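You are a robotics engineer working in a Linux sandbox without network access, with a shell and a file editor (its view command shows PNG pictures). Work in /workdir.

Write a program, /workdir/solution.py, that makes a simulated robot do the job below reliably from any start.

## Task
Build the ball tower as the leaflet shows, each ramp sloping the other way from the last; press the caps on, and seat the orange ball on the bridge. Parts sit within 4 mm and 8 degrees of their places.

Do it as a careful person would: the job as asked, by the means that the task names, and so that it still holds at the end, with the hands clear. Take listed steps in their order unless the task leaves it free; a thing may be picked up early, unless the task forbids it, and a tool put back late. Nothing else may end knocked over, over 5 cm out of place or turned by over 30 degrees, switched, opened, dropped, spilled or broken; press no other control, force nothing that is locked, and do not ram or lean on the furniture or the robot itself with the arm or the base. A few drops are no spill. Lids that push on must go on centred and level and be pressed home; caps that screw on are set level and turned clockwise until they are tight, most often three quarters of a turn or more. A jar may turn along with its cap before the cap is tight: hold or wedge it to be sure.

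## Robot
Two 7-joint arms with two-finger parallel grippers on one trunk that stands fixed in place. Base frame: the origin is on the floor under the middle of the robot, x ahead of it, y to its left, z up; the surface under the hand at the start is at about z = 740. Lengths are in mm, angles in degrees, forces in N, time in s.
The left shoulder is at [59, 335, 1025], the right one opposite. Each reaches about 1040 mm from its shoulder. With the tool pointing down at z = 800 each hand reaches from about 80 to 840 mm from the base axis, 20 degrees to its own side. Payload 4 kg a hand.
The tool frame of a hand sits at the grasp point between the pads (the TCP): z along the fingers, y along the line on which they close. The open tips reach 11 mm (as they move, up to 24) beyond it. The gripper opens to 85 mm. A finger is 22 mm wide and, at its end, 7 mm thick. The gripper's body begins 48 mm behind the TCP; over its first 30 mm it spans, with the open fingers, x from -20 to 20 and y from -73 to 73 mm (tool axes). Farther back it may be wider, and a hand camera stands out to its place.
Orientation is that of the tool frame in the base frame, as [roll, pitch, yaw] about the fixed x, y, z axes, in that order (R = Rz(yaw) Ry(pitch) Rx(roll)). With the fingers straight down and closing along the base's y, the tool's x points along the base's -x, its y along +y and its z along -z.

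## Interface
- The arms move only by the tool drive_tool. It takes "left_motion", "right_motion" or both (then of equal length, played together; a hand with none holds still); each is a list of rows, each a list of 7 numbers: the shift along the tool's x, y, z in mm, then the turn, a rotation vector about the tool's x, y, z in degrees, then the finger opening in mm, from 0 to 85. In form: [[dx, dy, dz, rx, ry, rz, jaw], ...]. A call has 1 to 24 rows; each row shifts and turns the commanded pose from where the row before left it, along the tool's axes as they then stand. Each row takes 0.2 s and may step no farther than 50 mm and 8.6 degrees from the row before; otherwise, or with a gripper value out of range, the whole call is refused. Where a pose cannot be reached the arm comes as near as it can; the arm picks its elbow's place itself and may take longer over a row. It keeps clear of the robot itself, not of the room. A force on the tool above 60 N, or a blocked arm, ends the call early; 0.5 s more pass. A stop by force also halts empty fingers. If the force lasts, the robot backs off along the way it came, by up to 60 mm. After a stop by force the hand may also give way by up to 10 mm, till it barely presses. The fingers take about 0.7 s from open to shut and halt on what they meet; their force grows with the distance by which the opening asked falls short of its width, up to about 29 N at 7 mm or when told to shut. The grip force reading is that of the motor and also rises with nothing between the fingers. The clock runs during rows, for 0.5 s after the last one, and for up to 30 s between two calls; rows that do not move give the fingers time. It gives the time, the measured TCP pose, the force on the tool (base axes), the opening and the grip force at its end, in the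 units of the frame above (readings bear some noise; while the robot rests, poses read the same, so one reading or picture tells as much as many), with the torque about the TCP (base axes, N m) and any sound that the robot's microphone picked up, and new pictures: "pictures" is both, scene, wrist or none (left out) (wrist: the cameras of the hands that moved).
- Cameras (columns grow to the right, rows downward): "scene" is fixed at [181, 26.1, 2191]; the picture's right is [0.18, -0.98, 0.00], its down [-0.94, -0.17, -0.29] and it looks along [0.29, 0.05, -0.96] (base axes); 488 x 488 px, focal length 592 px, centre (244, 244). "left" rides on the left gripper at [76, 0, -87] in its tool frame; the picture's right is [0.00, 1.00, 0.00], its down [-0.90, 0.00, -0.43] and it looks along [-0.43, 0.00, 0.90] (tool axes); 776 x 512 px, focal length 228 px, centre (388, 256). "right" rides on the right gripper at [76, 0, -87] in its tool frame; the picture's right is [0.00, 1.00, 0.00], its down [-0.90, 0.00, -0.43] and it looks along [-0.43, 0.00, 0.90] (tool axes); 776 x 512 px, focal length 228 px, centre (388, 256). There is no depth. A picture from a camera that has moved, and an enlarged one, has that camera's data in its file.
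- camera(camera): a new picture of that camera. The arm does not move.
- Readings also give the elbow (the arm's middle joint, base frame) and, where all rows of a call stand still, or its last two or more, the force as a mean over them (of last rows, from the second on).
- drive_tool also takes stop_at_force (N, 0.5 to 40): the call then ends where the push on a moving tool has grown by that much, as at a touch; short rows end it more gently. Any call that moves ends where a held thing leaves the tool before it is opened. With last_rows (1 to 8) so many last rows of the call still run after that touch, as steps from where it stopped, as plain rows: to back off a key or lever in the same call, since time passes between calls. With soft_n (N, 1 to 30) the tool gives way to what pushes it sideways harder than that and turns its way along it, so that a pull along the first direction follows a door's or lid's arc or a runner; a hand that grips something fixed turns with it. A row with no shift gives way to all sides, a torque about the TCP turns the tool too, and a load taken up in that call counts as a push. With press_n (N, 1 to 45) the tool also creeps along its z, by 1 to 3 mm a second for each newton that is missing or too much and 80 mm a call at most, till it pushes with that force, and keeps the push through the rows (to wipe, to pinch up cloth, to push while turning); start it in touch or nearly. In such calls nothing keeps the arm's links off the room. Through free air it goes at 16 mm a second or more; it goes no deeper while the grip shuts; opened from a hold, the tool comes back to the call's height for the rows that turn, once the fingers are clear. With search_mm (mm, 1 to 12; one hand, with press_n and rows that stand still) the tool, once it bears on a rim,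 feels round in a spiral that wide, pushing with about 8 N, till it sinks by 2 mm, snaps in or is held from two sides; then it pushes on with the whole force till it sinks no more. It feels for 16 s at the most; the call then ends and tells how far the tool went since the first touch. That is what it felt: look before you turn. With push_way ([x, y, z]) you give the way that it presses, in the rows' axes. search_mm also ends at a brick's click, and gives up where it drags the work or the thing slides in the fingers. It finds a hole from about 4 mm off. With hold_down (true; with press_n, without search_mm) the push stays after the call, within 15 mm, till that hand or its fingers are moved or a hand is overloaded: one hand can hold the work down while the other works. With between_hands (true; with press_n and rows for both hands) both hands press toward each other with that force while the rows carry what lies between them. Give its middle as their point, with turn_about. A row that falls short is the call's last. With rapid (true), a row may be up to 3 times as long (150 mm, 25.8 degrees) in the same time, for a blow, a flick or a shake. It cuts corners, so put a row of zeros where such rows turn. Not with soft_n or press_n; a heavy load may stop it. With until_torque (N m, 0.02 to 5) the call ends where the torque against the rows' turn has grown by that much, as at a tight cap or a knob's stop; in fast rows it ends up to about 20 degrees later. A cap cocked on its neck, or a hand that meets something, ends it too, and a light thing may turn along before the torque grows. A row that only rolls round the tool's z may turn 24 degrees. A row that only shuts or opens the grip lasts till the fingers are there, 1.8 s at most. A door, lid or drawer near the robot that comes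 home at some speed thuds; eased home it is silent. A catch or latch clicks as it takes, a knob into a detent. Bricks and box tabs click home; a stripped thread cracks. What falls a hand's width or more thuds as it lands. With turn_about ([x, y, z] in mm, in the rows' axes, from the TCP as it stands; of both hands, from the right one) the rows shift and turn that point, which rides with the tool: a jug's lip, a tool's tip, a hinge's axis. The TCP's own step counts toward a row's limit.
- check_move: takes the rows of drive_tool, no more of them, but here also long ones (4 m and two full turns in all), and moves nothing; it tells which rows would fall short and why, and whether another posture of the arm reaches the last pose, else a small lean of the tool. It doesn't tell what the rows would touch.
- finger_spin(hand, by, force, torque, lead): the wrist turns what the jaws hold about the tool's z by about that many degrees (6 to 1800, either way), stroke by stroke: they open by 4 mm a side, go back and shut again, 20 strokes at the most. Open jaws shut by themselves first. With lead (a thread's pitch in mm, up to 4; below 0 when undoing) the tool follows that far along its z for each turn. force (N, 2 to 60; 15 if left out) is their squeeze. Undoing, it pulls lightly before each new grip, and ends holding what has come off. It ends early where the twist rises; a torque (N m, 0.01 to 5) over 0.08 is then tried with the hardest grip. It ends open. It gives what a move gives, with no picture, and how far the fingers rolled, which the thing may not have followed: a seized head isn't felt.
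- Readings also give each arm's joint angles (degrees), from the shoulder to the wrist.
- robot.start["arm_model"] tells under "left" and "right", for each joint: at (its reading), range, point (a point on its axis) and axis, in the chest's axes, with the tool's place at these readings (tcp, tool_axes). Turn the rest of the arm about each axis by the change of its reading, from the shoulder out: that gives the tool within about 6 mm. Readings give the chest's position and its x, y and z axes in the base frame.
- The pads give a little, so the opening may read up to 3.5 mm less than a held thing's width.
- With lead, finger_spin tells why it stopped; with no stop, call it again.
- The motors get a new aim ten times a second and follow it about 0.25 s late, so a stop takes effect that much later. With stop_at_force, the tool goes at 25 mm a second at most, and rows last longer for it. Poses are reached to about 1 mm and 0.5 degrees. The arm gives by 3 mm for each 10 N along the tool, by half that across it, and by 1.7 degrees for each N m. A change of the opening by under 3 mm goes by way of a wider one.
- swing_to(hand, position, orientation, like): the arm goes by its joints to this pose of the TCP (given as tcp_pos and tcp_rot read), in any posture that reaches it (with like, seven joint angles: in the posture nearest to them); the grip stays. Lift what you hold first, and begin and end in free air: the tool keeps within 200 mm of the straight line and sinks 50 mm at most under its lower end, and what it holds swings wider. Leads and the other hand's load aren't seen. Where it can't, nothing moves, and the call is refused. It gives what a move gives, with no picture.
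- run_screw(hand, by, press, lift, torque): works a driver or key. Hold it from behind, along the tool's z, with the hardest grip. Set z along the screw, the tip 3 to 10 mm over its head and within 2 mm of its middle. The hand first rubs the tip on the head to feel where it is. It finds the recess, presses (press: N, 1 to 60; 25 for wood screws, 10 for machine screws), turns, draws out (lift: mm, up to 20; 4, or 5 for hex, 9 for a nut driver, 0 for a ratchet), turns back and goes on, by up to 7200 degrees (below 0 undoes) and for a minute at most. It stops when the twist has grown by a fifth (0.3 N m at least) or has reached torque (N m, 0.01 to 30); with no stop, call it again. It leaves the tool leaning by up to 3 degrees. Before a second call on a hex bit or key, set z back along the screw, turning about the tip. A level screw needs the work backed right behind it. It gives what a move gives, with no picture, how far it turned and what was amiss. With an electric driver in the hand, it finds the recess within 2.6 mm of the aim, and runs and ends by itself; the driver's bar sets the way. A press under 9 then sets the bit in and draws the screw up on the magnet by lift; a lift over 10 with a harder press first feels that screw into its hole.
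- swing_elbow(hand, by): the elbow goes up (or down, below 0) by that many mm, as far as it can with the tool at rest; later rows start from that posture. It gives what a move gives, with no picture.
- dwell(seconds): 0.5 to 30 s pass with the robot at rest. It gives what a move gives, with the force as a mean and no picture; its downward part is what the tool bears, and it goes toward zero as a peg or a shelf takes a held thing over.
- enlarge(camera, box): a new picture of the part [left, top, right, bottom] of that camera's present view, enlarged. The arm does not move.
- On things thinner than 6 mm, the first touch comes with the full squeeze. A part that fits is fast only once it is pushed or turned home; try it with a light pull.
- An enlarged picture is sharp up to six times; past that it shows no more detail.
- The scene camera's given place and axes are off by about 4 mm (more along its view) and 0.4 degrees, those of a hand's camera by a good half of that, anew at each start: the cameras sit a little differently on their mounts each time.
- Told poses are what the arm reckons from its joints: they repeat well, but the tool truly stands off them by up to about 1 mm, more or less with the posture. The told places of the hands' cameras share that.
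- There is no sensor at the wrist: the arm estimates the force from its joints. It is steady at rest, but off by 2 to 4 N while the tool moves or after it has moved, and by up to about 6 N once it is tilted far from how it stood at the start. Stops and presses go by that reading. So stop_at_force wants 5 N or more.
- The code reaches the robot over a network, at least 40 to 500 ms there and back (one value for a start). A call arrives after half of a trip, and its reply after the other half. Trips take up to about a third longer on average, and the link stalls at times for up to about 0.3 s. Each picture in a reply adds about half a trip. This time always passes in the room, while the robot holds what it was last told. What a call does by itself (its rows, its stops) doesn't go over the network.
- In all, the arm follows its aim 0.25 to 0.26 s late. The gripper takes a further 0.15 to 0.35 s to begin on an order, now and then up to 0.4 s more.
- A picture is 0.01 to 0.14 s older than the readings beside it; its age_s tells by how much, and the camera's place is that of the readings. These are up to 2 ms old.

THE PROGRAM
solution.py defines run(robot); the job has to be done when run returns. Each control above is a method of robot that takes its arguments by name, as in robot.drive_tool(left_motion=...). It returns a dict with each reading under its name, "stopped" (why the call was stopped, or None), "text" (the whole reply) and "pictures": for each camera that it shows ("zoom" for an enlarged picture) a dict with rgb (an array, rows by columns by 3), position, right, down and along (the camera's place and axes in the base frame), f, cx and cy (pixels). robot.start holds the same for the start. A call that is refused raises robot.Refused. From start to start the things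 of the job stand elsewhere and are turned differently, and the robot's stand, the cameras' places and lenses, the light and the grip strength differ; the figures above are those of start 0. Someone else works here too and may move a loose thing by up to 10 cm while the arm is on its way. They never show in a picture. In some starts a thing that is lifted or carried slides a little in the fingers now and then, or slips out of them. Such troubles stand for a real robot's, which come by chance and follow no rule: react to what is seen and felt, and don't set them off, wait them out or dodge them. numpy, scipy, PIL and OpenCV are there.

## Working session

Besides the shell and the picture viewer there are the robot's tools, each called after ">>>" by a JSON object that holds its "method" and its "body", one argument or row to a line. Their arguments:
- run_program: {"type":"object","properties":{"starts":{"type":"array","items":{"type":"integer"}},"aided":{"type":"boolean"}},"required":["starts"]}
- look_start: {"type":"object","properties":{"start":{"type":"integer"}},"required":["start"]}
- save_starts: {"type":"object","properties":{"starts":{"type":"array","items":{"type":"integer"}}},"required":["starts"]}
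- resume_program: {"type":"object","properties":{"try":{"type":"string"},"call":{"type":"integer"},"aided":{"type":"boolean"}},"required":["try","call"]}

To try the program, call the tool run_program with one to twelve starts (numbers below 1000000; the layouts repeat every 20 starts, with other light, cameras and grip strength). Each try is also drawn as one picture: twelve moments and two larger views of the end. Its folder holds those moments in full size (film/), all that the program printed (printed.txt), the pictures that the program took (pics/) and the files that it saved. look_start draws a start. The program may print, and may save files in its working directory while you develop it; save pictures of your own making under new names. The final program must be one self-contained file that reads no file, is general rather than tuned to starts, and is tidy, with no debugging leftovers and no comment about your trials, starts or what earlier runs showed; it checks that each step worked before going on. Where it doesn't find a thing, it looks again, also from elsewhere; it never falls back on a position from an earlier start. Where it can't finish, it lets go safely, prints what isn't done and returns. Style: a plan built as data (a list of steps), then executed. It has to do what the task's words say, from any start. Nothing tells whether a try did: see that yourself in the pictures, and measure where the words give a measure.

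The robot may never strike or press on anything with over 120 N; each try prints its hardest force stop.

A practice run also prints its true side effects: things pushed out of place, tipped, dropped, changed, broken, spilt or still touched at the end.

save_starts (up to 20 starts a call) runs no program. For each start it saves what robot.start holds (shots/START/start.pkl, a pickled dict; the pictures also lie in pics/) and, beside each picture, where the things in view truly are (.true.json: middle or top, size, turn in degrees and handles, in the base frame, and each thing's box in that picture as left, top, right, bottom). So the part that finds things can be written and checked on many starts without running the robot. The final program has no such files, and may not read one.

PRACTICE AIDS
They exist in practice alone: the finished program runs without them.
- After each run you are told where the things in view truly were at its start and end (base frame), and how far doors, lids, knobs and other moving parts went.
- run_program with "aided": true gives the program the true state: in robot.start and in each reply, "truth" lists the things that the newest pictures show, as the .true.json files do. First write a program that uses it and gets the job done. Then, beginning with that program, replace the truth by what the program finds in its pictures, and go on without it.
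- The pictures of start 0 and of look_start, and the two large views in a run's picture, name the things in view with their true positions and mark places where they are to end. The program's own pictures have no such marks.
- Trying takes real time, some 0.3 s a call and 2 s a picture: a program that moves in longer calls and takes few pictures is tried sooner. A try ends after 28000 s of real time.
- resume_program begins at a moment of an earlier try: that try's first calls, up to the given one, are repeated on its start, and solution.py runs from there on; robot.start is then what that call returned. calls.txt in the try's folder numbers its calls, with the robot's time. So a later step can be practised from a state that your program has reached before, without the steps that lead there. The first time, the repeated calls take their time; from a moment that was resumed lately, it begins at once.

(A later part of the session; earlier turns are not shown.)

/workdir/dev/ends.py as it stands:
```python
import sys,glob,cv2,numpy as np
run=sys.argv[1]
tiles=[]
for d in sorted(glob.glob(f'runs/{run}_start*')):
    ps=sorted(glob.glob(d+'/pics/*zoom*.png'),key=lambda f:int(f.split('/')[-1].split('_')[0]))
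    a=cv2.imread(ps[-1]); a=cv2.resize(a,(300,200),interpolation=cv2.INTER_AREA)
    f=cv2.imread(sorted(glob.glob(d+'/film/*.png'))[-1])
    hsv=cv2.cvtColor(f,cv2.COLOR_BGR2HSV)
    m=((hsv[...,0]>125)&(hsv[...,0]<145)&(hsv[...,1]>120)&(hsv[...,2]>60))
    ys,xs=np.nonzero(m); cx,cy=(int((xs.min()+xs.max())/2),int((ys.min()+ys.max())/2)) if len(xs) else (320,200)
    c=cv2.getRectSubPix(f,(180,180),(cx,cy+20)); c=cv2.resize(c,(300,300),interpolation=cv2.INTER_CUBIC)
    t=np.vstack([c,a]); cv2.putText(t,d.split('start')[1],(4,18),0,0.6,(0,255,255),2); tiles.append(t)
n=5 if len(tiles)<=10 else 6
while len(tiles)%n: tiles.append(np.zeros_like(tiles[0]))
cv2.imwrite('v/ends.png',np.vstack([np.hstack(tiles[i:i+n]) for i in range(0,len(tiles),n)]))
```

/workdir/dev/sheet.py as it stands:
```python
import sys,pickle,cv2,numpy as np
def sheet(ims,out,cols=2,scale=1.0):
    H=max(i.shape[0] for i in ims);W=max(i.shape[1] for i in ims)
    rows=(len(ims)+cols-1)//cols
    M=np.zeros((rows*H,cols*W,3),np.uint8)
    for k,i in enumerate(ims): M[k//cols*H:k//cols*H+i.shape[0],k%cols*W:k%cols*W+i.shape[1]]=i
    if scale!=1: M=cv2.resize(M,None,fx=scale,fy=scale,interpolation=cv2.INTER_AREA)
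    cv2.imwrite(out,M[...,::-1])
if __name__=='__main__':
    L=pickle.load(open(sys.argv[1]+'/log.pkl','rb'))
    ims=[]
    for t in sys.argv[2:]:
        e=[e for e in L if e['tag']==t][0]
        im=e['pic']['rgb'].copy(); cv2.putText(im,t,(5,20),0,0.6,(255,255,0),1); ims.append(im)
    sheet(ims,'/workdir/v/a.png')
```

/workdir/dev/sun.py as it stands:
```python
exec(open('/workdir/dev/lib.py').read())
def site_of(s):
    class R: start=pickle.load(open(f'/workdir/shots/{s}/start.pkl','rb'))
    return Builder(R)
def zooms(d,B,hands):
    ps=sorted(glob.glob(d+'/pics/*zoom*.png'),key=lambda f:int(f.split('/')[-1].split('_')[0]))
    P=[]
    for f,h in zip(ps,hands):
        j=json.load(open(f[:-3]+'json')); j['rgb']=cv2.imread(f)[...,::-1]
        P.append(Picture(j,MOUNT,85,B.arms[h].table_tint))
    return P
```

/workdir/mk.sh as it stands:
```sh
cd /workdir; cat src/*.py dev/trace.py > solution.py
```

```bash
cd /workdir; cat src/70_plan.py src/75_grasp.py
```

```text
# ---------------------------------------------------------------- keeping clear

class Obstacles:
    """Things to keep clear of, given as (pose, slab) pairs."""

    def __init__(self, placed):
        self.rotations = np.array([where[:3, :3] for where, _ in placed])
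        self.centres = np.array([apply(where, box[:3]) for where, box in placed])
        self.sizes = np.array([box[3:] for _, box in placed])

    def _distances(self, points, which):
        local = np.abs((points - self.centres[which, None]) @ self.rotations[which]) - self.sizes[which, None, :3]
        flat = norm(local[..., :2].clip(0)) + local[..., :2].max(-1).clip(max=0) - self.sizes[which, None, 3]
        return np.hypot(flat.clip(0), local[..., 2].clip(0)) + np.maximum(flat, local[..., 2]).clip(max=0)

    def gaps(self, *groups):
        """The gap from each obstacle to groups of balls, as far as it is under 30 mm."""
        gaps = np.full(len(self.sizes), 30.0)
        for balls in groups:
            middle = balls[:, :3].mean(0)
            reach = (norm(balls[:, :3] - middle) + balls[:, 3]).max()
            near = self._distances(middle, slice(None))[:, 0] < reach + 30
            gaps[near] = np.minimum(gaps[near], (self._distances(balls[:, :3], near) - balls[:, 3]).min(1))
        return gaps


def placed_balls(where, balls):
    return np.c_[apply(where, balls[:, :3]), balls[:, 3]]


def arm_balls(tool, links):
    """The hand and the arm behind it, as groups of balls."""
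    shoulder, elbow, wrist = links
    limbs = np.vstack([np.linspace(shoulder, elbow, 7)[2:], np.linspace(elbow, wrist, 7)[1:]])
    return placed_balls(tool, HAND_BALLS), np.c_[limbs, np.full(len(limbs), 55)]


def load_balls(tool, load):
    """A part whose pose is given in the tool's frame, as a group of balls."""
    return np.c_[apply(tool @ load.pose, load.kind.skin), np.ones(len(load.kind.skin))]


def dipping(tool, load):
    """Like load_balls, for a part that has tipped in the fingers with any of its ends down."""
    balls = load_balls(tool, load)
    return balls - np.outer(0.17 * norm(balls[:, :2] - tool[:2, 3]), (0, 0, 1, 0))


def robot_balls(tool, links, opening, load=None):
    """Fingers, hand, arm and load, as groups of balls."""
    groups = [placed_balls(tool, finger_skin(round(opening))), *arm_balls(tool, links)]
    return groups + [np.vstack([load_balls(tool, load), dipping(tool, load)])] if load else groups


class Room:
    """The table with the walls and the furniture around it, and the leaflet on it."""

    def __init__(self, far, right, left):
        self.far, self.right, self.left = far, right, left
        self.middle = (left + right) / 2
        self.ground = level_grid(np.arange(180, far - 15, CELL), np.arange(right + 15, left - 15, CELL))
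        self.leaflet = None

    def find_near_edge(self, pictures):
        """Leaves the wooden floor in front of the table out of the ground."""
        self.ground = self.ground[np.argmax(plan_view(pictures, self.ground, "wood", []).mean(1) < 0.15):]

    def obstacles(self, parts, other_arm=()):
        bounds = [slab((-500, 2000), (-2000, 2000), (0, TABLE)),
                  slab((-500, 2000), (self.left - 12, 2000), (0, 2500)),
                  slab((self.far - 12, 2000), (-2000, 2000), (0, 2500)),
                  slab((620, 2000), (-2000, self.right - 10), (0, TABLE + 280)),
                  slab((-500, 2000), (-2000, self.right), (0, TABLE + 30))]
        bounds += [drum(x, y, (z - radius, z + radius), radius + 25) for x, y, z, radius in other_arm]
        if self.leaflet:
            parts = [*parts, self.leaflet]
        else:
            bounds.append(slab((740, 1100), (self.right, self.left), (TABLE, TABLE + 330)))
        return Obstacles([(pose(), box) for box in bounds] + [(part.pose, box) for part in parts for box in part.kind.bulk])


def pulled_in(arm, tool):
    """The pose, drawn level toward the shoulder as far as the arm's reach asks."""
    way = apply(tool, WRIST) - arm.shoulder
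    excess = max(1 - np.sqrt(max(700 ** 2 - way[2] ** 2, 1)) / norm(way[:2]), 0)
    return shift(*-excess * way[:2]) @ tool


def drawn_back(arm, tool):
    way = (apply(tool, WRIST) - arm.shoulder)[:2]
    return shift(*way * (min(410 / norm(way), 1) - 1)) @ tool


def route(arm, start, joints, goal, obstacles, opening, load=None, room=18.0):
    """The lowest clear path between two poses with the joint angles at its end, or None."""
    def gaps(tool, links=None):
        return obstacles.gaps(*robot_balls(tool, [apply(tool, WRIST)] * 3 if links is None else links, opening, load))

    def is_clear(tool, links=None):
        """Near the route's ends, as much room as they have will do."""
        wanted = [at_end - 1 + 0.1 * max(norm(tool[:3, 3] - end[:3, 3]) - 60, 0) for end, at_end in ends]
        return np.all(gaps(tool, links) >= np.minimum(*wanted).clip(max=room))

    def path_through(stops, long_way=False):
        legs = list(zip(stops, stops[1:]))
        turning = np.argmax([norm(a[:3, :3] - b[:3, :3]).sum() for a, b in legs])
        return [tool for index, (a, b) in enumerate(legs) if not np.allclose(a, b)
                for tool in between(a, b, long_way=long_way and index == turning) + [b]] or stops[-1:]

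    def way_up(tool, z):
        """Straight up, or first back along the fingers or toward the shoulder where that is tight."""
        ways = [[tool, first, pulled_in(arm, raised(first, max(z - first[2, 3], 0)))]
                for first in (tool, tool @ shift(z=-100), drawn_back(arm, tool))]
        return next((way for way in ways if all(map(is_clear, path_through(way)))), ways[0])

    def low_carries():
        """Ways that keep a load just over the loose parts until it nears its goal."""
        lifted = raised(start, max(TABLE + 68 - dipping(start, load)[:, 2].min(), 0))
        way = lifted[:3, 3] - goal[:3, 3]
        for share in np.array([130, 190, 250]) / max(norm(way[:2]), 1):
            if way[2] < -40 and share < 0.85:
                near = shift(*share * way[:2]) @ goal
                yield [start, lifted, raised(near, way[2]), near, goal]

    def choices():
        yield from low_carries() if load else ()
        yield [start, goal]
        for z in np.arange(min(max(start[2, 3], goal[2, 3]), 1180), 1190, 40):
            up, down = way_up(start, z), way_up(goal, z)[::-1]
            yield up + down
            yield up + [drawn_back(arm, up[-1]), drawn_back(arm, down[0])] + down

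    ends = [(start, gaps(start, arm.links(joints))), (goal, gaps(goal))]
    for path in (path_through(stops, long_way) for stops in choices() for long_way in (False, True)):
        postures = arm.postures(joints, path)
        if postures and all(is_clear(tool, links) for tool, (_, links) in zip(path, postures)):
            return path, postures[-1][0]
    return None


# ---------------------------------------------------------------- choosing a grasp

TILTS = (0, 15, 30, 45, -15)
LIFT = 50.0


@dataclass
class Station:
    """A pose of the tool at a part or a seat, and how the open fingers get there."""
    cost: float
    tool: np.ndarray
    opening: float
    slanted: bool


@dataclass
class Move:
    """How an arm takes a part and how it sets it down."""
    cost: float
    arm: Arm
    part: Part
    width: float
    start: Station
    end: Station

    def __post_init__(self):
        self.grasp = inverse(self.part.pose) @ self.start.tool  # the tool's pose in the part's frame
        self.goal = self.end.tool @ inverse(self.grasp)         # the part's pose as it is let go

    @property
    def tool(self):
        return self.part.pose @ self.grasp

    @property
    def above(self):
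        return above(self.tool, self.start.slanted)


def pinch(width, floor, tilt):
    """The tool's pose for pinching an upright line, with the fingertips' lowest corner at a height."""
    sine, cosine = np.sin(np.radians(tilt)), np.cos(np.radians(tilt))
    corner, tip = np.copysign(11, tilt), fingertip(width)
    ahead = corner * (cosine - max(1 - abs(tilt) / 45, 0)) - tip * sine
    return aimed((ahead, 0, floor + corner * sine + tip * cosine), 0, tilt)


def has_inside(tool, width, point):
    """Whether a point is well inside the pads' edges, as a ball's middle must be lest it be squeezed out."""
    across, _, along = apply(inverse(tool), point)
    return min(11 - abs(across), fingertip(width) - along) > 3.9


def upright_grasps(kind, holds, width, tilts, extra=0):
    """Each way to hold a standing part: its cost, the width, and the poses that differ only by a turn."""
    for (rank, (way, x, floor)), tilt in itertools.product(enumerate(holds), tilts):
        cost, tool = extra + rank + abs(tilt) / 15 + (tilt < 0), pinch(width, floor, tilt)
        if kind is BALL and not has_inside(shift(x) @ tool, width, kind.middle):
            continue
        if kind.round:
            yield cost, width, [turn("z", yaw) @ shift(x) @ tool for yaw in range(0, 360, 15)]
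        else:
            yield from ((cost, width, [turn("z", way) @ upright(x, 0, 0, yaw) @ tool]) for yaw in (0, 180))


def fallen_grasps(part):
    """Like upright_grasps, for a part that lies on its side or on its head."""
    def level(height, yaw=0):
        return inverse(part.pose) @ upright(*apply(part.pose, height * UP), part.heading + yaw)

    def round_holds():
        body, low, lying = 2 * kind.bulk[0][2], 2.5 - kind.width / 2, abs(lean_of(part.pose) - 90) < 25
        yield 0, kind.width, level(body / 2 - 2), low, TILTS
        yield 0, kind.width, level(18 if lying else 8), low, (50, 40, -40)
        if lying:
            yield 2, kind.height, level(kind.height / 2, 90), -5, TILTS
        if lying and kind is not CAP:
            yield 3, body, level(body / 2, 90), 6, TILTS

    def wooden_holds():
        xs, bottoms, tops = np.transpose(kind.waist)
        slope, sine = np.degrees(np.arctan(np.ptp(bottoms + tops) / 2 / np.ptp(xs))), part.pose[2, 1]
        for (rank, x), depth in itertools.product(enumerate(dict.fromkeys(hold[1] for hold in kind.holds)), (10, 6)):
            bottom, top = np.interp(x, xs, bottoms), np.interp(x, xs, tops)
            frame, cost = shift(x, 0, (bottom + top) / 2) @ turn("y", -slope), rank + 2 * (depth < 10)
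            if abs(sine) > 0.5:
                yield cost, top - bottom, frame @ turn("x", -np.copysign(90, sine)), kind.width / 2 - depth, TILTS
            elif part.pose[2, 2] < 0:
                yield cost, kind.width, frame @ turn("x", 180), (top - bottom) / 2 - depth, TILTS
        if abs(sine) < 0.9:
            yield 8, kind.width + 3, level(np.mean(tops + bottoms) / 2), -5, TILTS

    kind = part.kind
    for cost, width, frame, floor, tilts in round_holds() if kind.round else wooden_holds():
        for yaw, tilt in itertools.product((0, 180), tilts):
            yield cost + abs(tilt) / 30 + (tilt < 0), width, [frame @ turn("z", yaw) @ pinch(width, floor, tilt)]


def grasps_of(part, for_tower):
    """A part that only goes to the open table may also be held by an end block or by the pads' edge."""
    kind = part.kind
    yield from fallen_grasps(part) if part.fallen else upright_grasps(kind, kind.holds, kind.width, TILTS)
    if not part.fallen and not for_tower:
        if kind in (RAMP, BRIDGE):
            yield from upright_grasps(kind, [(0, x, 4) for x in (-119, 119)], 23, (*TILTS, -30, -45), 10)
        elif kind.round:
            yield from upright_grasps(kind, [(0, x, kind.holds[0][2]) for x in (-7, 7)], kind.width, (0, 15, -15), 2)


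def overlook(tool, height=LIFT):
    """A pose above and behind a grasp, from which the camera sees what the fingers would hold."""
    yaw, pitch, _ = bearing_of(tool)
    return shift(*apply(turn("z", yaw), (-20 + 0.6 * min(pitch, 0), 0, height))) @ tool


def above(tool, slanted):
    """Where the way to a grasp begins: straight over it, or behind it to get under an overhang."""
    return overlook(tool) if slanted else raised(tool, LIFT)


def seat_view(arm, tool, kind, height):
    """A pose near a seat from which the camera sees both the part in the fingers and its seat."""
    if kind.round:
        return overlook(tool, height)
    aside = tool[:2, 1] * np.sign(tool[:3, 1] @ (arm.shoulder - tool[:3, 3]))
    return shift(*38 * aside, height) @ tool


def strain(arm, tool):
    """How awkward a pose of the tool is for an arm; infinite out of its easy reach."""
    links = arm.elbow_up(tool)
    if links is None or tool[2, 2] > -0.5:
        return np.inf
    shoulder, elbow, wrist = links
    bend = np.degrees(np.arccos(np.clip(tool[:3, 2] @ (wrist - elbow) / FOREARM, -1, 1)))
    twist = wrap(bearing_of(tool)[0] - np.degrees(np.arctan2(*(wrist - shoulder)[1::-1])))
    excess = np.array([(norm(wrist - shoulder) - 650) / 45, (35 - bend) / 12, (bend - 92) / 10, abs(twist) / 110])
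    return float(np.sum(excess.clip(0) ** 2))


def station(arm, tool, width, obstacles, slanted):
    """How the open fingers best come to a pose, or None."""
    if strain(arm, tool) > 6:
        return None
    stops = [tool, above(tool, slanted), overlook(tool)]
    cost = max(strain(arm, at) for at in stops)
    hand = -1 if cost > 6 else np.min([obstacles.gaps(*arm_balls(at, arm.elbow_up(at))) for at in stops])
    if hand < 3:
        return None
    way = stops + [shift(*share * (stops[1] - tool)[:3, 3]) @ tool for share in (0.25, 0.5, 0.75)]
    choices = []
    for opening in np.rint(width + np.array([16, 9, 5])):
        gaps = obstacles.gaps(np.vstack([placed_balls(at, finger_skin(opening)) for at in way]),
                              placed_balls(tool, finger_skin(round(width + 5))))
        if gaps.min() > -1:
            choices.append((np.sum((6 - gaps).clip(0) ** 2 / 9 + 4 * (1.5 - gaps).clip(0)), opening))
        if np.sort(gaps)[1] > 6:
            break
    if not choices:
        return None
    tightness, opening = min(choices)
    return Station(cost + tightness + (max(15 - hand, 0) / 6) ** 2 + slanted, tool, opening, slanted)


def best_stations(arm, tools, width, obstacles, may_slant=False):
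    stations = [station(arm, tool, width, obstacles, slanted) for tool in tools for slanted in {False, may_slant}]
    return sorted(filter(None, stations), key=lambda station: station.cost)[:4]


def holds_within_reach(arm, parts, obstacles, for_tower=False):
    """Each way of holding that an arm can use on one of some standing parts of a kind, or on one fallen part."""
    for cost, width, grasps in grasps_of(parts[0], for_tower):
        starts = [(part, start) for part in parts
                  for start in best_stations(arm, [part.pose @ grasp for grasp in grasps], width, obstacles, part.astray)]
        if starts:
            yield cost, width, grasps[0], starts


def moves(arm, parts, seat, obstacles):
    """The ways for an arm to bring one of some parts to a seat."""
    for_tower = seat[2, 3] > TABLE + 18
    floor = seat[2, 3] + 4 if for_tower and parts[0].kind is BALL else TABLE + 2  # the ball's seat has a rim
    for cost, width, hold, starts in holds_within_reach(arm, parts, obstacles, for_tower):
        drop = max(floor - apply(seat @ hold, finger_skin(round(width + 6))[:, :3])[:, 2].min(), 0)
        yaws = range(0, 360, 15) if parts[0].kind.round and lean_of(seat) < 30 else [0]
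        tools = [upright(*seat[:3, 3] + drop * UP, yaw) @ shift(*-seat[:3, 3]) @ seat @ hold for yaw in yaws]
        for (part, start), end in itertools.product(starts, best_stations(arm, tools, width, obstacles)):
            way = norm(step_of(inverse(start.tool) @ end.tool)[3:])
            yield Move(cost + start.cost + end.cost + drop * (not for_tower) + way / 200, arm, part, width, start, end)
```

```bash
cd /workdir; cat dev/drop.py dev/trace.py; cat /tmp/d.py; ls runs | tail -5; python3 dev/ends.py 038 2>&1 | tail -30
```

```text
# practice harness: lets go of some parts on the way, to exercise the recovery
_RNG = [None]; _DROPS = set(); _NOW = [None]
_bring, _move = Builder.bring, Arm.move
def _bring2(self, move, step):
    if _RNG[0] is None:
        _RNG[0] = np.random.default_rng(int(self.base.pose[0, 3] * 1000) % 100000)
        _DROPS.update(DROP_CHOICE(_RNG[0]))
        trace('DROPS', sorted(_DROPS))
    _NOW[0] = PLAN.index(step) if step in PLAN else None
    return _bring(self, move, step)
def _move2(self, path):
    if _NOW[0] in _DROPS and self.is_holding and len(path) > 4:
        _DROPS.discard(_NOW[0])
        k = _RNG[0].integers(1, len(path) - 1)
        poses = [self.aim] + path[:min(k + 2, 24)]
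        rows = [[*map(float, step_of(inverse(a) @ b)), 0.0 if i < len(poses) - 4 else self.width + 8] for i, (a, b) in enumerate(zip(poses, poses[1:]))]
        self.read(self.robot.drive_tool(**{f"{self.hand}_motion": rows})); self.aim = self.tool.copy()
        trace('DROP', PLAN[_NOW[0]].kind.name, self.tool[:3, 3], k, len(path))
        self.grip(self.width + 4); self.grip(0)
        raise Trouble('harness drop')
    return _move(self, path)
Builder.bring, Arm.move = _bring2, _move2
def DROP_CHOICE(rng):
    return [int(rng.choice([5, 8, 11, 14])), int(rng.choice([1, 2, 17, 17, 3, 4, 6, 7, 9, 10])), int(rng.choice([12, 13, 15, 16, 18, 18, 19, 19]))]


import pickle, time as _time, traceback
np.set_printoptions(precision=1, suppress=True, linewidth=200)
_LOG, _T0, _N = [], _time.time(), [0, 0]
_OUT = open('trace.txt', 'w')
def _plain(x):
    if isinstance(x, Picture): return dict(rgb=x.rgb, tool=x.tool, camera=x.camera, focal=x.focal, centre=x.centre, clear=x.clear, tint0=(x.logs[0, 0, [0, 2]] - x.logs[0, 0, 1] - x.tint[0, 0]))
    if isinstance(x, Part): return (x.kind.name, x.pose)
    if isinstance(x, Step): return PLAN.index(x) if x in PLAN else (x.kind.name, x.seat)
    if isinstance(x, Site): return dict(room=(x.room.far, x.room.right, x.room.left), leaflet=_plain(x.room.leaflet), base=_plain(x.base), loose=_plain(x.loose), done=_plain(x.done), arms=[(a.aim, a.joints, a.mount) for a in x.arms])
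    if isinstance(x, (list, tuple)): return [_plain(y) for y in x]
    return x
def trace(*words, picture=None, parts=(), dump=None):
    tag = ''
    if dump is not None: pickle.dump(_plain(dump), open('d%03d.pkl' % _N[1], 'wb'))
    if picture is not None:
        _N[0] += 1; tag = '[p%d]' % _N[0]
        im = picture.rgb.copy()
        for part in parts:
            o = Outline(picture, [part], [p for p in parts if p is not part]); g = o.gaps(o.pixels) * 1.5 / (0.4 * o.scale).clip(1.5)
            for p, d in zip(o.pixels, g): cv2.circle(im, tuple(int(round(x * 16)) for x in p), 14, (0, 255, 255) if d < 1.5 else (255, 0, 0), -1, cv2.LINE_AA, 4)
        cv2.imwrite('p%03d.jpg' % _N[0], im[..., ::-1])
    print('%4d c%d' % (_time.time() - _T0, _N[1]), *words, tag, file=_OUT, flush=True)
class _Spy:
    def __init__(self, robot): self.robot, self.start, self.Refused = robot, robot.start, robot.Refused
    def __getattr__(self, name):
        def call(**k):
            _N[1] += 1
            r = getattr(self.robot, name)(**k)
            if r.get('stopped') or 'heard' in r['text'] or 'out of reach' in r['text']: trace('  !', name, (r.get('stopped') or '')[:75], r.get('heard'), r['text'][r['text'].find('out of reach'):][:200].replace('\n', ' '))
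            _LOG.append((_N[1], r.get('truth') or [], {k: v for k, v in r.items() if 'tcp' in k or 'width' in k or 'joint' in k or k == 'time'}))
            return r
        return call
_run = run
def run(robot):
    try: _run(_Spy(robot))
    except Exception: print(traceback.format_exc()[-150:]); trace(traceback.format_exc())
    pickle.dump(_LOG, open('truth.pkl', 'wb'))
exec(open('/workdir/dev/sun.py').read())
L={}
for f in sorted(glob.glob('/workdir/runs/*/trace.txt')):
    s=int(f.split('start')[1].split('/')[0]); r={}
    for l in open(f):
        m=re.search(r'find (leaflet|base|ball|loose ring) \[(.*?)\] (-?\d+)',l)
        if m and m.group(1) not in r: r[m.group(1)]=(np.array(m.group(2).split(),float),float(m.group(3)))
    if len(r)==4: L[s%20]=r
for k in sorted(L):
    r=L[k]; B=site_of(300+k)
    B.room.leaflet=Part(LEAFLET,upright(*r['leaflet'][0],740,r['leaflet'][1]))
    B.base=Part(BASE,upright(*r['base'][0],740,r['base'][1])); B.done=PLAN[:-1]
    part=Part(BALL,upright(*r['ball'][0],740)); B.loose=[part,Part(RING,upright(*r['loose ring'][0],740))]
    for a in B.arms:
        a.aim=B.home(a); q=a.postures(a.joints,between(a.tool,a.aim)); a.joints=q[-1][0] if q else a.joints
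    m=B.choose([part],B.base.pose@PLAN[-1].seat,B.things())
    print(k,r['ball'][0],r['loose ring'][0],None if not m else (m.arm.hand,round(m.cost,1),bearing_of(m.tool)[:2],m.grasp[:3,3],round((m.goal-B.base.pose@PLAN[-1].seat)[2,3],1)))
038_start80321
038_start81422
038_start92533
039_start61200
040_start61200
```

```bash
cd /workdir; ls runs/039_start61200 | head; ls runs/040_start61200 | head; cat dev/sun.py | head -40; cat dev/lib.py | head -20; sh mk.sh; python3 dev/lint.py | grep -v shadows
```

```text
calls.txt
film
film.png
pics
printed.txt
solution.py
calls.txt
film
film.png
pics
printed.txt
solution.py
exec(open('/workdir/dev/lib.py').read())
def site_of(s):
    class R: start=pickle.load(open(f'/workdir/shots/{s}/start.pkl','rb'))
    return Builder(R)
def zooms(d,B,hands):
    ps=sorted(glob.glob(d+'/pics/*zoom*.png'),key=lambda f:int(f.split('/')[-1].split('_')[0]))
    P=[]
    for f,h in zip(ps,hands):
        j=json.load(open(f[:-3]+'json')); j['rgb']=cv2.imread(f)[...,::-1]
        P.append(Picture(j,MOUNT,85,B.arms[h].table_tint))
    return P
import sys,pickle,glob,time
sys.path.insert(0,'/workdir/dev')
from sheet import sheet
for f in sorted(glob.glob('/workdir/src/*.py')): exec(compile(open(f).read(),f,'exec'))
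trace=lambda *a,**k: print(*a) if globals().get('DEBUG') else None
np.set_printoptions(precision=2,suppress=True,linewidth=200)
def draw(pic,parts,others=(),mask=True):
    im=pic.rgb.copy()
    if mask:
        e=cv2.morphologyEx(np.uint8(pic.clear),cv2.MORPH_GRADIENT,np.ones((2,2)))>0; im[e]=(255,0,255)
    if parts:
        o=Outline(pic,parts,others); g=o.gaps(o.pixels)
        for p,d in zip(o.pixels,g): cv2.circle(im,tuple(int(round(x*16)) for x in p),14,(0,255,255) if d<1.5 else (255,0,0),-1,cv2.LINE_AA,4)
    return im
def label(im,t): cv2.putText(im,t,(5,20),0,0.6,(255,255,0),1,cv2.LINE_AA); return im
def load(run): return pickle.load(open(glob.glob(f'/workdir/runs/{run}*/log.pkl')[0],'rb'))
def survey_pics(run): return [Picture(e['pic'],MOUNT,85,e['tint']) for e in load(run)]

import json,re
KINDS={k.name:k for k in [*KIT,BASE,LEAFLET]}
```

View /workdir/v/ends.png

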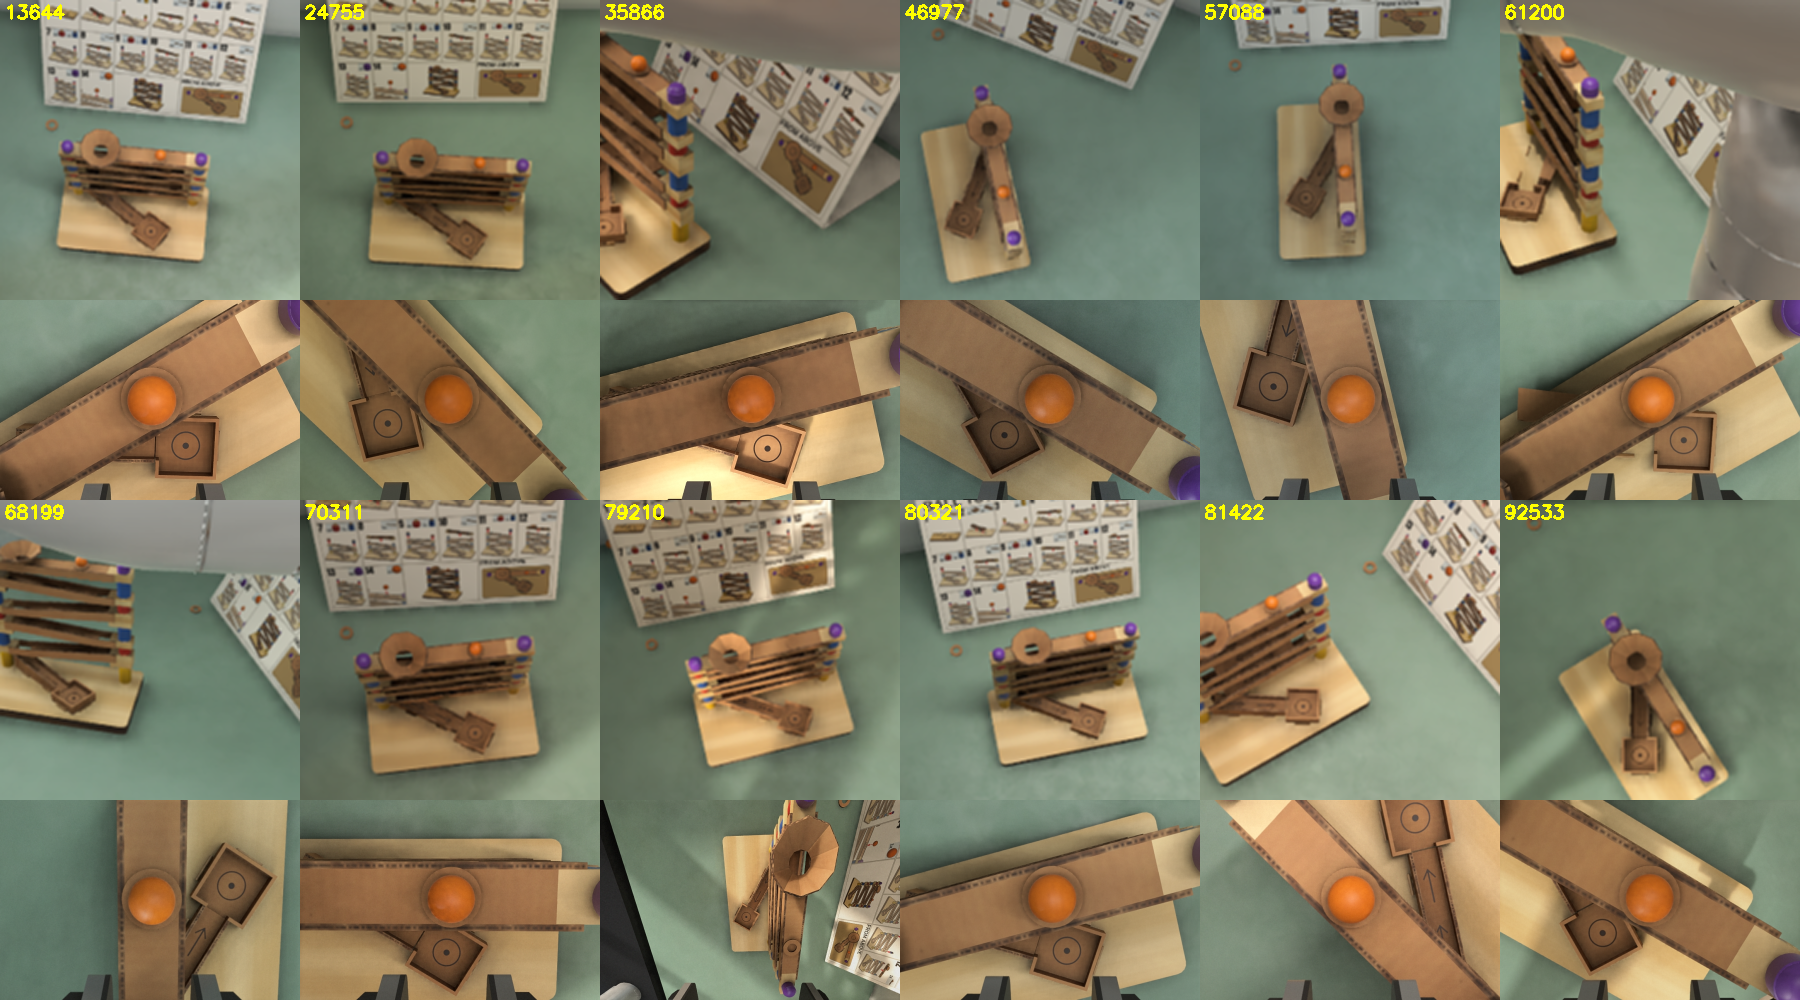

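```bash
cd /workdir; cat dev/mkresume.py; cat src/60_arm.py; grep -n "GUIDES\|PEG_ROW\|PEG_SPAN" src/30_parts.py | head; sed -n '/^RUNOUT/,/^RAMP/p' src/30_parts.py
```

```text
# python3 dev/mkresume.py RUN start dumpcall : solution.py that takes up the state of a recognise or overview dump
import sys,pickle,base64,zlib,glob
r,s,c=sys.argv[1],int(sys.argv[2]),int(sys.argv[3])
D=pickle.load(open(f'/workdir/runs/{r}_start{s}/d{c:03d}.pkl','rb')); S=D[1]
st=pickle.load(open(f'/workdir/shots/{s}/start.pkl','rb')); st['pictures'].pop('scene',None)
blob=base64.b64encode(zlib.compress(pickle.dumps((S,st,D[0][0]['tint0'])))).decode()
src=''.join(open(f).read() for f in sorted(glob.glob('/workdir/src/*.py')))+open('/workdir/dev/trace.py').read()
src+=f'''

import base64, zlib
_S, _ST, _ = pickle.loads(zlib.decompress(base64.b64decode({blob!r})))
_init = Builder.__init__
def _init2(self, robot):
    now, robot.start = robot.start, _ST
    _init(self, robot)
    K = {{k.name: k for k in [*KIT, BASE, LEAFLET]}}; P = lambda x: Part(K[x[0]], x[1])
    self.room.leaflet = P(_S['leaflet']); self.base = P(_S['base']); self.loose = [P(x) for x in _S['loose']]; self.done = [PLAN[i] for i in _S['done']]
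    now = robot.dwell(seconds=0.5)
    for a, (aim, j, m) in zip(self.arms, _S['arms']): a.read(now); a.aim = a.tool.copy(); a.mount = m
    self.calibrated = True
    for a in self.arms: self.park(a)
    self.room.find_near_edge(sum((self.overview(a, 580) for a in self.arms), []))
    self.get_ready(1)
Builder.__init__ = _init2
'''
open('/workdir/solution.py','w').write(src)
# ---------------------------------------------------------------- arms

JOINT_MARGINS = (4, 6, 4, 10, 4, 4, 3)
UPPER_ARM, FOREARM = 420.8, 314.4
EASY_POSTURE = np.array([-35.0, 18, 0, 75, 0, 85, 0])


class Trouble(Exception):
    """Something went otherwise than planned; the step looks again and starts over."""


def aimed(position, yaw, tilt=0.0):
    """A tool pose with the fingers down, the camera toward yaw, and the tips swung that way by tilt."""
    return upright(*position, yaw) @ turn("x", 180) @ turn("y", tilt)


def bearing_of(tool):
    """The tool's yaw, pitch and roll, all zero with the fingers down and the camera ahead."""
    return Rotation.from_matrix(tool[:3, :3] * (1, -1, -1)).as_euler("ZYX", degrees=True)


def between(a, b, stride=45.0, long_way=False):
    """The poses that lead from a to b, one row apart; long_way turns the other way round."""
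    first = bearing_of(a)
    change = wrap(bearing_of(b) - first)
    if long_way:
        change[0] -= np.copysign(360, change[0])
    way = b[:3, 3] - a[:3, 3]
    count = int(max(norm(way) / stride, np.abs(change).sum() / 8.0)) + 1
    shares = np.arange(1, count + 1)[:, None] / count
    rotations = Rotation.from_euler("ZYX", first + shares * change, degrees=True).as_matrix() * (1, -1, -1)
    return [pose(position, rotation) for position, rotation in zip(a[:3, 3] + shares * way, rotations)]


class Arm:
    """One arm: its kinematics, its readings, and the pose that it was last told."""

    def __init__(self, robot, hand):
        self.robot, self.hand = robot, hand
        self.side = 1 if hand == "left" else -1
        model = robot.start["arm_model"][hand]
        chest = pose(robot.start["chest position"], np.transpose(robot.start["chest axes"]))
        self.rest = np.array(model["at"])
        self.limits = np.array(model["range"]) + np.outer(JOINT_MARGINS, (1, -1))
        self.pivots = apply(chest, model["point"])
        self.axes = np.array(model["axis"]) @ chest[:3, :3].T
        self.rest_tool = chest @ pose(model["tcp"], np.transpose(model["tool_axes"]))
        self.shoulder = self.pivots[1]
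        self.snaps = 0  # the caps heard to snap home, less those heard to pop off again
        self.read(robot.start)
        self.aim = self.tool.copy()
        self.jaw = 85.0
        self.mount = MOUNT
        self.table_tint = table_tint(Picture(robot.start["pictures"][hand], MOUNT, self.width))
        self.first_picture = Picture(robot.start["pictures"][hand], MOUNT, self.width, self.table_tint)

    def read(self, reply):
        def value(name):
            return np.array(reply[f"{self.hand}_{name}"], float)

        self.tool = pose(value("tcp_pos"), Rotation.from_euler("xyz", value("tcp_rot"), degrees=True).as_matrix())
        self.joints = value("joint angles")
        self.force = value("contact_force")
        self.width = float(value("grip_width"))
        self.snaps += ("snap" in reply["text"]) - ("pop" in reply["text"])

    @property
    def is_holding(self):
        return self.jaw == 0 and self.width > 6

    @property
    def is_wound_up(self):
        return np.abs(self.joints - EASY_POSTURE).max() > 75

    @property
    def is_wrist_flipped(self):
        return self.joints[5] < 0

    def chain(self, joints):
        """The tool's pose and the joints' pivots and axes at these joint angles."""
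        turns = Rotation.from_rotvec(self.axes * (joints - self.rest)[:, None], degrees=True).as_matrix()
        rotation, offset = np.eye(3), np.zeros(3)
        pivots, axes = np.empty((7, 3)), np.empty((7, 3))
        for i in range(7):
            pivots[i] = rotation @ self.pivots[i] + offset
            axes[i] = rotation @ self.axes[i]
            rotation = rotation @ turns[i]
            offset = pivots[i] - rotation @ self.pivots[i]
        return pose(offset, rotation) @ self.rest_tool, pivots, axes

    def links(self, joints):
        """Shoulder, elbow and wrist at these joint angles."""
        return self.chain(joints)[1][1::2]

    def elbow_up(self, tool):
        """Shoulder, elbow and wrist for a tool pose with the elbow at its highest, or None out of easy reach."""
        wrist = apply(tool, WRIST)
        span = norm(wrist - self.shoulder)
        if not 310 < span < 725 or wrist[0] < 200:
            return None
        way = (wrist - self.shoulder) / span
        lift = UP - way[2] * way
        along = (span ** 2 + UPPER_ARM ** 2 - FOREARM ** 2) / (2 * span)
        return np.array([self.shoulder, self.shoulder + along * way
                         + np.sqrt(UPPER_ARM ** 2 - along ** 2) * lift / norm(lift), wrist])

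    def postures(self, joints, path):
        """The joint angles and the shoulder, elbow and wrist along a path, or None if it is out of reach."""
        result = []
        lowest, highest = np.minimum(self.limits[:, 0], joints - 0.5), np.maximum(self.limits[:, 1], joints + 0.5)
        tool, pivots, axes = self.chain(joints)
        for goal in path:
            for _ in range(5):
                error = np.r_[(goal[:3, 3] - tool[:3, 3]) / 300,
                              Rotation.from_matrix(goal[:3, :3] @ tool[:3, :3].T).as_rotvec()]
                if norm(error) < 0.006:
                    break
                jacobian = np.vstack([np.cross(axes, tool[:3, 3] - pivots).T / 300, axes.T])
                joints = joints + np.degrees(
                    jacobian.T @ np.linalg.solve(jacobian @ jacobian.T + 1e-3 * np.eye(6), error))
                tool, pivots, axes = self.chain(joints)
            else:
                return None
            if np.any(joints < lowest) or np.any(joints > highest):
                return None
            result.append((joints, pivots[1::2]))
        return result

    def drive(self, path, **options):
        """Follows a path and tells why it stopped early, if it did."""
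        for first in range(0, len(path), 24):
            poses = [self.aim] + path[first:first + 24]
            rows = [[*map(float, step_of(inverse(a) @ b)), self.jaw] for a, b in zip(poses, poses[1:])]
            reply = self.robot.drive_tool(**{f"{self.hand}_motion": rows}, **options)
            self.read(reply)
            if reply["stopped"] or "out of reach" in reply["text"]:
                fine = [p for a, b in zip(poses, poses[1:]) for p in between(a, b, 0.25)]
                self.aim = min(fine, key=lambda p: norm(step_of(inverse(p) @ self.tool)))
                if norm(step_of(inverse(self.aim) @ self.tool)) > 2.0:
                    self.aim = self.tool.copy()
                return reply["stopped"] or "out of reach"
            self.aim = poses[-1]
        return None

    def move(self, path):
        """Follows a path through free air."""
        stopped = self.drive(path + path[-1:])
        if stopped:
            raise Trouble(f"the {self.hand} arm stopped: {stopped}")
        lag = step_of(inverse(self.aim) @ self.tool)
        self.aim = self.aim @ nudge(lag * (1.0 if norm(lag) > 2.5 else 0.1))

    def path_through(self, stops, stride):
        return [tool for a, b in zip([self.aim, *stops], stops) for tool in between(a, b, stride)]

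    def go(self, *stops):
        self.move(self.path_through(stops, 20))

    def feel(self, *stops, force):
        """Goes slowly through some poses and tells whether something stopped the hand."""
        return self.drive(self.path_through(stops, 5), stop_at_force=force) is not None

    def press(self, force):
        """Pushes straight down with a force for a second."""
        self.drive([self.aim] * 5, press_n=force, push_way=[float(share) for share in -self.aim[2, :3]])
        self.aim = self.tool.copy()

    def grip(self, jaw):
        self.jaw = float(min(jaw, 85))
        self.drive([self.aim])
        self.drive([self.aim] * 2)

    def raise_elbow(self):
        highest = self.elbow_up(self.tool)
        sag = 0 if highest is None else highest[1, 2] - self.links(self.joints)[1, 2]
        if sag > 15:
            self.read(self.robot.swing_elbow(hand=self.hand, by=float(sag + 10)))

    def swing(self, goal):
        """Goes to a pose in free air by the joints, and so comes into an easy posture."""
        trace('swing', self.hand, self.joints)
        angles = Rotation.from_matrix(goal[:3, :3]).as_euler("xyz", degrees=True)
        self.read(self.robot.swing_to(hand=self.hand, position=goal[:3, 3].tolist(), orientation=angles.tolist(),
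                                      like=EASY_POSTURE.tolist()))
        self.aim = self.tool.copy()
        trace('swung', self.hand, self.joints)

    def box_around(self, points, margin):
        """The part of the camera's view that holds some points and a margin of pixels."""
        local = apply(inverse(self.tool @ self.mount), points)
        whole = self.first_picture
        pixels = whole.centre + whole.focal * local[:, :2] / local[:, 2:].clip(20)
        low, high = (pixels.min(0) - margin).clip(0, (700, 380)), (pixels.max(0) + margin).clip(60, (776, 400))
        size = whole.size * np.max(((high - low) / whole.size).clip(0.2, 0.8))
        corner = ((low + high - size) / 2).clip(0, whole.size - size)
        return np.r_[corner, corner + size]

    def look(self, box):
        reply = self.robot.enlarge(camera=self.hand, box=[int(round(edge)) for edge in box])
        return Picture(reply["pictures"]["zoom"], self.mount, self.width, self.table_tint)


3:PEG_SPAN, PEG_HEIGHT = 115.0, 10.0
4:PEG_ROW = upright(0, 45, 20)
5:GUIDES = upright(-13, 4.34, 20, -32)
30:        add_peg(shape, *apply(PEG_ROW, (end * PEG_SPAN, 0, 0)))
35:        shape.solid(apply(GUIDES @ upright(x, y, 0, yaw), wedge))
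40:    for xs, x, height in zip(((-130, -90), (90, 130)), (-PEG_SPAN, PEG_SPAN), heights):
159:            for xs, x, height in zip(((-130, -90), (90, 130)), (-PEG_SPAN, PEG_SPAN), heights)]
205:            + [drum(x, 45, (20, 30), 5) for x in (-PEG_SPAN, PEG_SPAN)], twins=(0, 180))
RUNOUT = Kind("run-out", runout_shape(), [slab((-61, 61), (-14.5, 14.5), (0, 23)), slab((0, 61), (-14.5, 14.5), (0, 28))],
              29, ((0, 4, 8), (0, 25, 12), (0, -20, 8), (0, 45, 14), (0, -45, 7)), twins=(0, 180),
              waist=((-61, 0, 16.8), (61, 0, 28)))
RAMP = Kind("ramp", ramp_shape(), beam_bulk((14, 28), (((-102, -45), 16), ((-45, -15), 18.5), ((-15, 15), 21),
```

>>> {"method": "run_program", "body": {
  "starts": [61200,79210,403,411],
  "aided": true
}}

```text
start 61200: the program ran to its end; ended at 1029 s after 402 calls; force stops 0; side effects: none; picture: runs/041_start61200/film.png
truly, at the start (base frame, mm): tower base middle [557.0, 115.0, 755.0], turned -90.0 degrees; run-out middle [684.0, 91.0, 754.0], turned -98.0 degrees; catch pad middle [418.0, 192.0, 749.0], turned -82.0 degrees; yellow pillar middle [435.0, -31.0, 764.0], turned -87.0 degrees; yellow pillar middle [730.0, -214.0, 764.0], turned 157.0 degrees; tower ramp middle [418.0, 427.0, 759.0], turned 56.0 degrees; blue pillar middle [713.0, -360.0, 760.0], turned 102.0 degrees; red pillar middle [376.0, 11.0, 753.0], turned 123.0 degrees; tower ramp middle [507.0, -184.0, 759.0], turned -88.0 degrees; blue pillar middle [664.0, -141.0, 760.0], turned 32.0 degrees; red pillar middle [825.0, -244.0, 753.0], turned -25.0 degrees; tower ramp middle [550.0, 455.0, 759.0], turned -89.0 degrees; blue pillar middle [755.0, -130.0, 760.0], turned 99.0 degrees; red pillar middle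 [399.0, -156.0, 753.0], turned 159.0 degrees; tower ramp middle [588.0, -215.0, 759.0], turned -86.0 degrees; blue pillar middle [681.0, -217.0, 760.0], turned -69.0 degrees
truly, at the end (base frame, mm): tower base middle [557.0, 115.0, 755.0], turned -90.0 degrees; run-out middle [578.0, 154.0, 774.0], turned 58.0 degrees; catch pad middle [530.0, 77.0, 769.0], turned -122.0 degrees; yellow pillar middle [602.0, 230.0, 784.0], turned -101.0 degrees; yellow pillar middle [602.0, 0.0, 784.0], turned 158.0 degrees; tower ramp middle [602.0, 116.0, 904.0], turned -90.0 degrees; blue pillar middle [603.0, 0.0, 963.0], turned 102.0 degrees; red pillar middle [603.0, 1.0, 926.0], turned 108.0 degrees; tower ramp middle [602.0, 116.0, 861.0], turned 90.0 degrees; blue pillar middle [602.0, 231.0, 832.0], turned 29.0 degrees; red pillar middle [601.0, 231.0, 970.0], turned -12.0 degrees; tower ramp middle [602.0, 116.0, 817.0], turned -90.0 degrees; blue pillar middle [601.0, 231.0, 919.0], turned 83.0 degrees; red pillar middle [601.0, 231.0, 882.0], turned 147.0 degrees; tower ramp middle [601.0, 116.0, 948.0], turned 90.0 degrees; blue pillar middle [602.0, 1.0, 875.0], turned -68.0 degrees
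The tower stands, with its caps on and the ball on the bridge.

start 79210: the program ran to its end; ended at 1016 s after 462 calls; force stops 0; side effects: none; picture: runs/041_start79210/film.png
truly, at the start (base frame, mm): tower base middle [545.0, -6.0, 755.0], turned -89.0 degrees; run-out middle [727.0, 63.0, 754.0], turned 83.0 degrees; catch pad middle [708.0, -104.0, 749.0], turned 120.0 degrees; yellow pillar middle [737.0, -300.0, 764.0], turned -161.0 degrees; yellow pillar middle [687.0, -476.0, 764.0], turned 13.0 degrees; tower ramp middle [327.0, 262.0, 759.0], turned -83.0 degrees; blue pillar middle [397.0, 8.0, 760.0], turned -93.0 degrees; red pillar middle [719.0, -236.0, 753.0], turned 91.0 degrees; tower ramp middle [456.0, -337.0, 759.0], turned -89.0 degrees; blue pillar middle [368.0, -178.0, 760.0], turned -22.0 degrees; red pillar middle [676.0, -396.0, 753.0], turned -74.0 degrees; tower ramp middle [562.0, 376.0, 759.0], turned -98.0 degrees; blue pillar middle [796.0, -234.0, 760.0], turned 46.0 degrees; red pillar middle [675.0, -269.0, 753.0], turned 127.0 degrees; tower ramp middle [557.0, -306.0, 759.0], turned 96.0 degrees; blue pillar middle [632.0, -203.0, 760.0], turned -41.0 degrees
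truly, at the end (base frame, mm): tower base middle [545.0, -6.0, 755.0], turned -89.0 degrees; run-out middle [564.0, 33.0, 774.0], turned 60.0 degrees; catch pad middle [518.0, -45.0, 769.0], turned -120.0 degrees; yellow pillar middle [587.0, 110.0, 784.0], turned -97.0 degrees; yellow pillar middle [593.0, -120.0, 784.0], turned 14.0 degrees; tower ramp middle [590.0, -5.0, 817.0], turned -88.0 degrees; blue pillar middle [586.0, 110.0, 832.0], turned -91.0 degrees; red pillar middle [593.0, -121.0, 926.0], turned 124.0 degrees; tower ramp middle [590.0, -6.0, 948.0], turned 92.0 degrees; blue pillar middle [587.0, 109.0, 919.0], turned -21.0 degrees; red pillar middle [587.0, 109.0, 970.0], turned -72.0 degrees; tower ramp middle [590.0, -5.0, 904.0], turned -88.0 degrees; blue pillar middle [593.0, -121.0, 963.0], turned 47.0 degrees; red pillar middle [587.0, 110.0, 882.0], turned 124.0 degrees; tower ramp middle [590.0, -5.0, 861.0], turned 92.0 degrees; blue pillar middle [593.0, -120.0, 875.0], turned -38.0 degrees
Setback: the right arm stopped: stopped in row 14 (right hand): the held thing left the tool; the commanded pose is now the measured one.
The tower stands, with its caps on and the ball on the bridge.

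start 403: the program ran to its end; ended at 831 s after 355 calls; force stops 0; side effects: none; picture: runs/041_start403/film.png
truly, at the start (base frame, mm): tower base middle [557.0, -85.0, 755.0], turned -90.0 degrees; run-out middle [681.0, -15.0, 754.0], turned -86.0 degrees; catch pad middle [796.0, -369.0, 749.0], turned 148.0 degrees; yellow pillar middle [631.0, -377.0, 764.0], turned 5.0 degrees; yellow pillar middle [647.0, -335.0, 764.0], turned 164.0 degrees; tower ramp middle [351.0, 76.0, 759.0], turned 111.0 degrees; blue pillar middle [374.0, -339.0, 760.0], turned -107.0 degrees; red pillar middle [743.0, -204.0, 753.0], turned 152.0 degrees; tower ramp middle [513.0, -374.0, 759.0], turned -96.0 degrees; blue pillar middle [726.0, -434.0, 760.0], turned 177.0 degrees; red pillar middle [649.0, -503.0, 753.0], turned 136.0 degrees; tower ramp middle [554.0, 270.0, 759.0], turned -73.0 degrees; blue pillar middle [438.0, -263.0, 760.0], turned 135.0 degrees; red pillar middle [687.0, -220.0, 753.0], turned 28.0 degrees; tower ramp middle [572.0, -400.0, 759.0], turned 90.0 degrees; blue pillar middle [670.0, -396.0, 760.0], turned -1.0 degrees
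truly, at the end (base frame, mm): tower base middle [557.0, -85.0, 755.0], turned -90.0 degrees; run-out middle [577.0, -47.0, 774.0], turned 58.0 degrees; catch pad middle [530.0, -123.0, 769.0], turned -122.0 degrees; yellow pillar middle [602.0, -200.0, 784.0], turned 5.0 degrees; yellow pillar middle [602.0, 30.0, 784.0], turned -166.0 degrees; tower ramp middle [603.0, -85.0, 861.0], turned 90.0 degrees; blue pillar middle [602.0, -200.0, 963.0], turned -122.0 degrees; red pillar middle [603.0, 30.0, 882.0], turned -146.0 degrees; tower ramp middle [603.0, -85.0, 817.0], turned -90.0 degrees; blue pillar middle [603.0, -200.0, 875.0], turned 177.0 degrees; red pillar middle [603.0, -200.0, 926.0], turned 137.0 degrees; tower ramp middle [602.0, -85.0, 948.0], turned 90.0 degrees; blue pillar middle [602.0, 30.0, 919.0], turned 136.0 degrees; red pillar middle [603.0, -200.0, 839.0], turned 27.0 degrees; tower ramp middle [603.0, -85.0, 904.0], turned -90.0 degrees; blue pillar middle [603.0, 30.0, 832.0], turned 0.0 degrees
The tower stands, with its caps on and the ball on the bridge.

start 411: the program ran to its end; ended at 795 s after 378 calls; force stops 0; side effects: none; picture: runs/041_start411/film.png
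truly, at the start (base frame, mm): tower base middle [596.0, 187.0, 755.0], turned -91.0 degrees; run-out middle [451.0, 226.0, 754.0], turned -90.0 degrees; catch pad middle [735.0, 73.0, 749.0], turned 178.0 degrees; yellow pillar middle [696.0, -156.0, 764.0], turned 70.0 degrees; yellow pillar middle [677.0, -22.0, 764.0], turned 38.0 degrees; tower ramp middle [399.0, 450.0, 759.0], turned 21.0 degrees; blue pillar middle [748.0, -280.0, 760.0], turned 78.0 degrees; red pillar middle [677.0, -232.0, 753.0], turned -145.0 degrees; tower ramp middle [532.0, -192.0, 759.0], turned -86.0 degrees; blue pillar middle [891.0, -261.0, 760.0], turned 7.0 degrees; red pillar middle [401.0, -112.0, 753.0], turned -114.0 degrees; tower ramp middle [588.0, 482.0, 759.0], turned -83.0 degrees; blue pillar middle [764.0, 160.0, 760.0], turned 71.0 degrees; red pillar middle [382.0, 46.0, 753.0], turned 41.0 degrees; tower ramp middle [620.0, -180.0, 759.0], turned 87.0 degrees; blue pillar middle [744.0, -152.0, 760.0], turned 172.0 degrees
truly, at the end (base frame, mm): tower base middle [596.0, 187.0, 755.0], turned -91.0 degrees; run-out middle [616.0, 224.0, 774.0], turned 57.0 degrees; catch pad middle [567.0, 149.0, 769.0], turned -123.0 degrees; yellow pillar middle [638.0, 71.0, 784.0], turned 66.0 degrees; yellow pillar middle [643.0, 300.0, 784.0], turned 110.0 degrees; tower ramp middle [641.0, 185.0, 861.0], turned 88.0 degrees; blue pillar middle [636.0, 70.0, 963.0], turned 92.0 degrees; red pillar middle [637.0, 70.0, 926.0], turned -148.0 degrees; tower ramp middle [640.0, 185.0, 904.0], turned -92.0 degrees; red pillar middle [637.0, 70.0, 839.0], turned -129.0 degrees; tower ramp middle [641.0, 185.0, 817.0], turned -91.0 degrees; blue pillar middle [644.0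, 300.0, 832.0], turned 67.0 degrees; red pillar middle [644.0, 300.0, 882.0], turned 39.0 degrees; tower ramp middle [640.0, 185.0, 948.0], turned 88.0 degrees; blue pillar middle [637.0, 70.0, 875.0], turned 171.0 degrees; red pillar middle [644.0, 300.0, 970.0], turned -20.0 degrees
The tower stands, with its caps on and the ball on the bridge.
```

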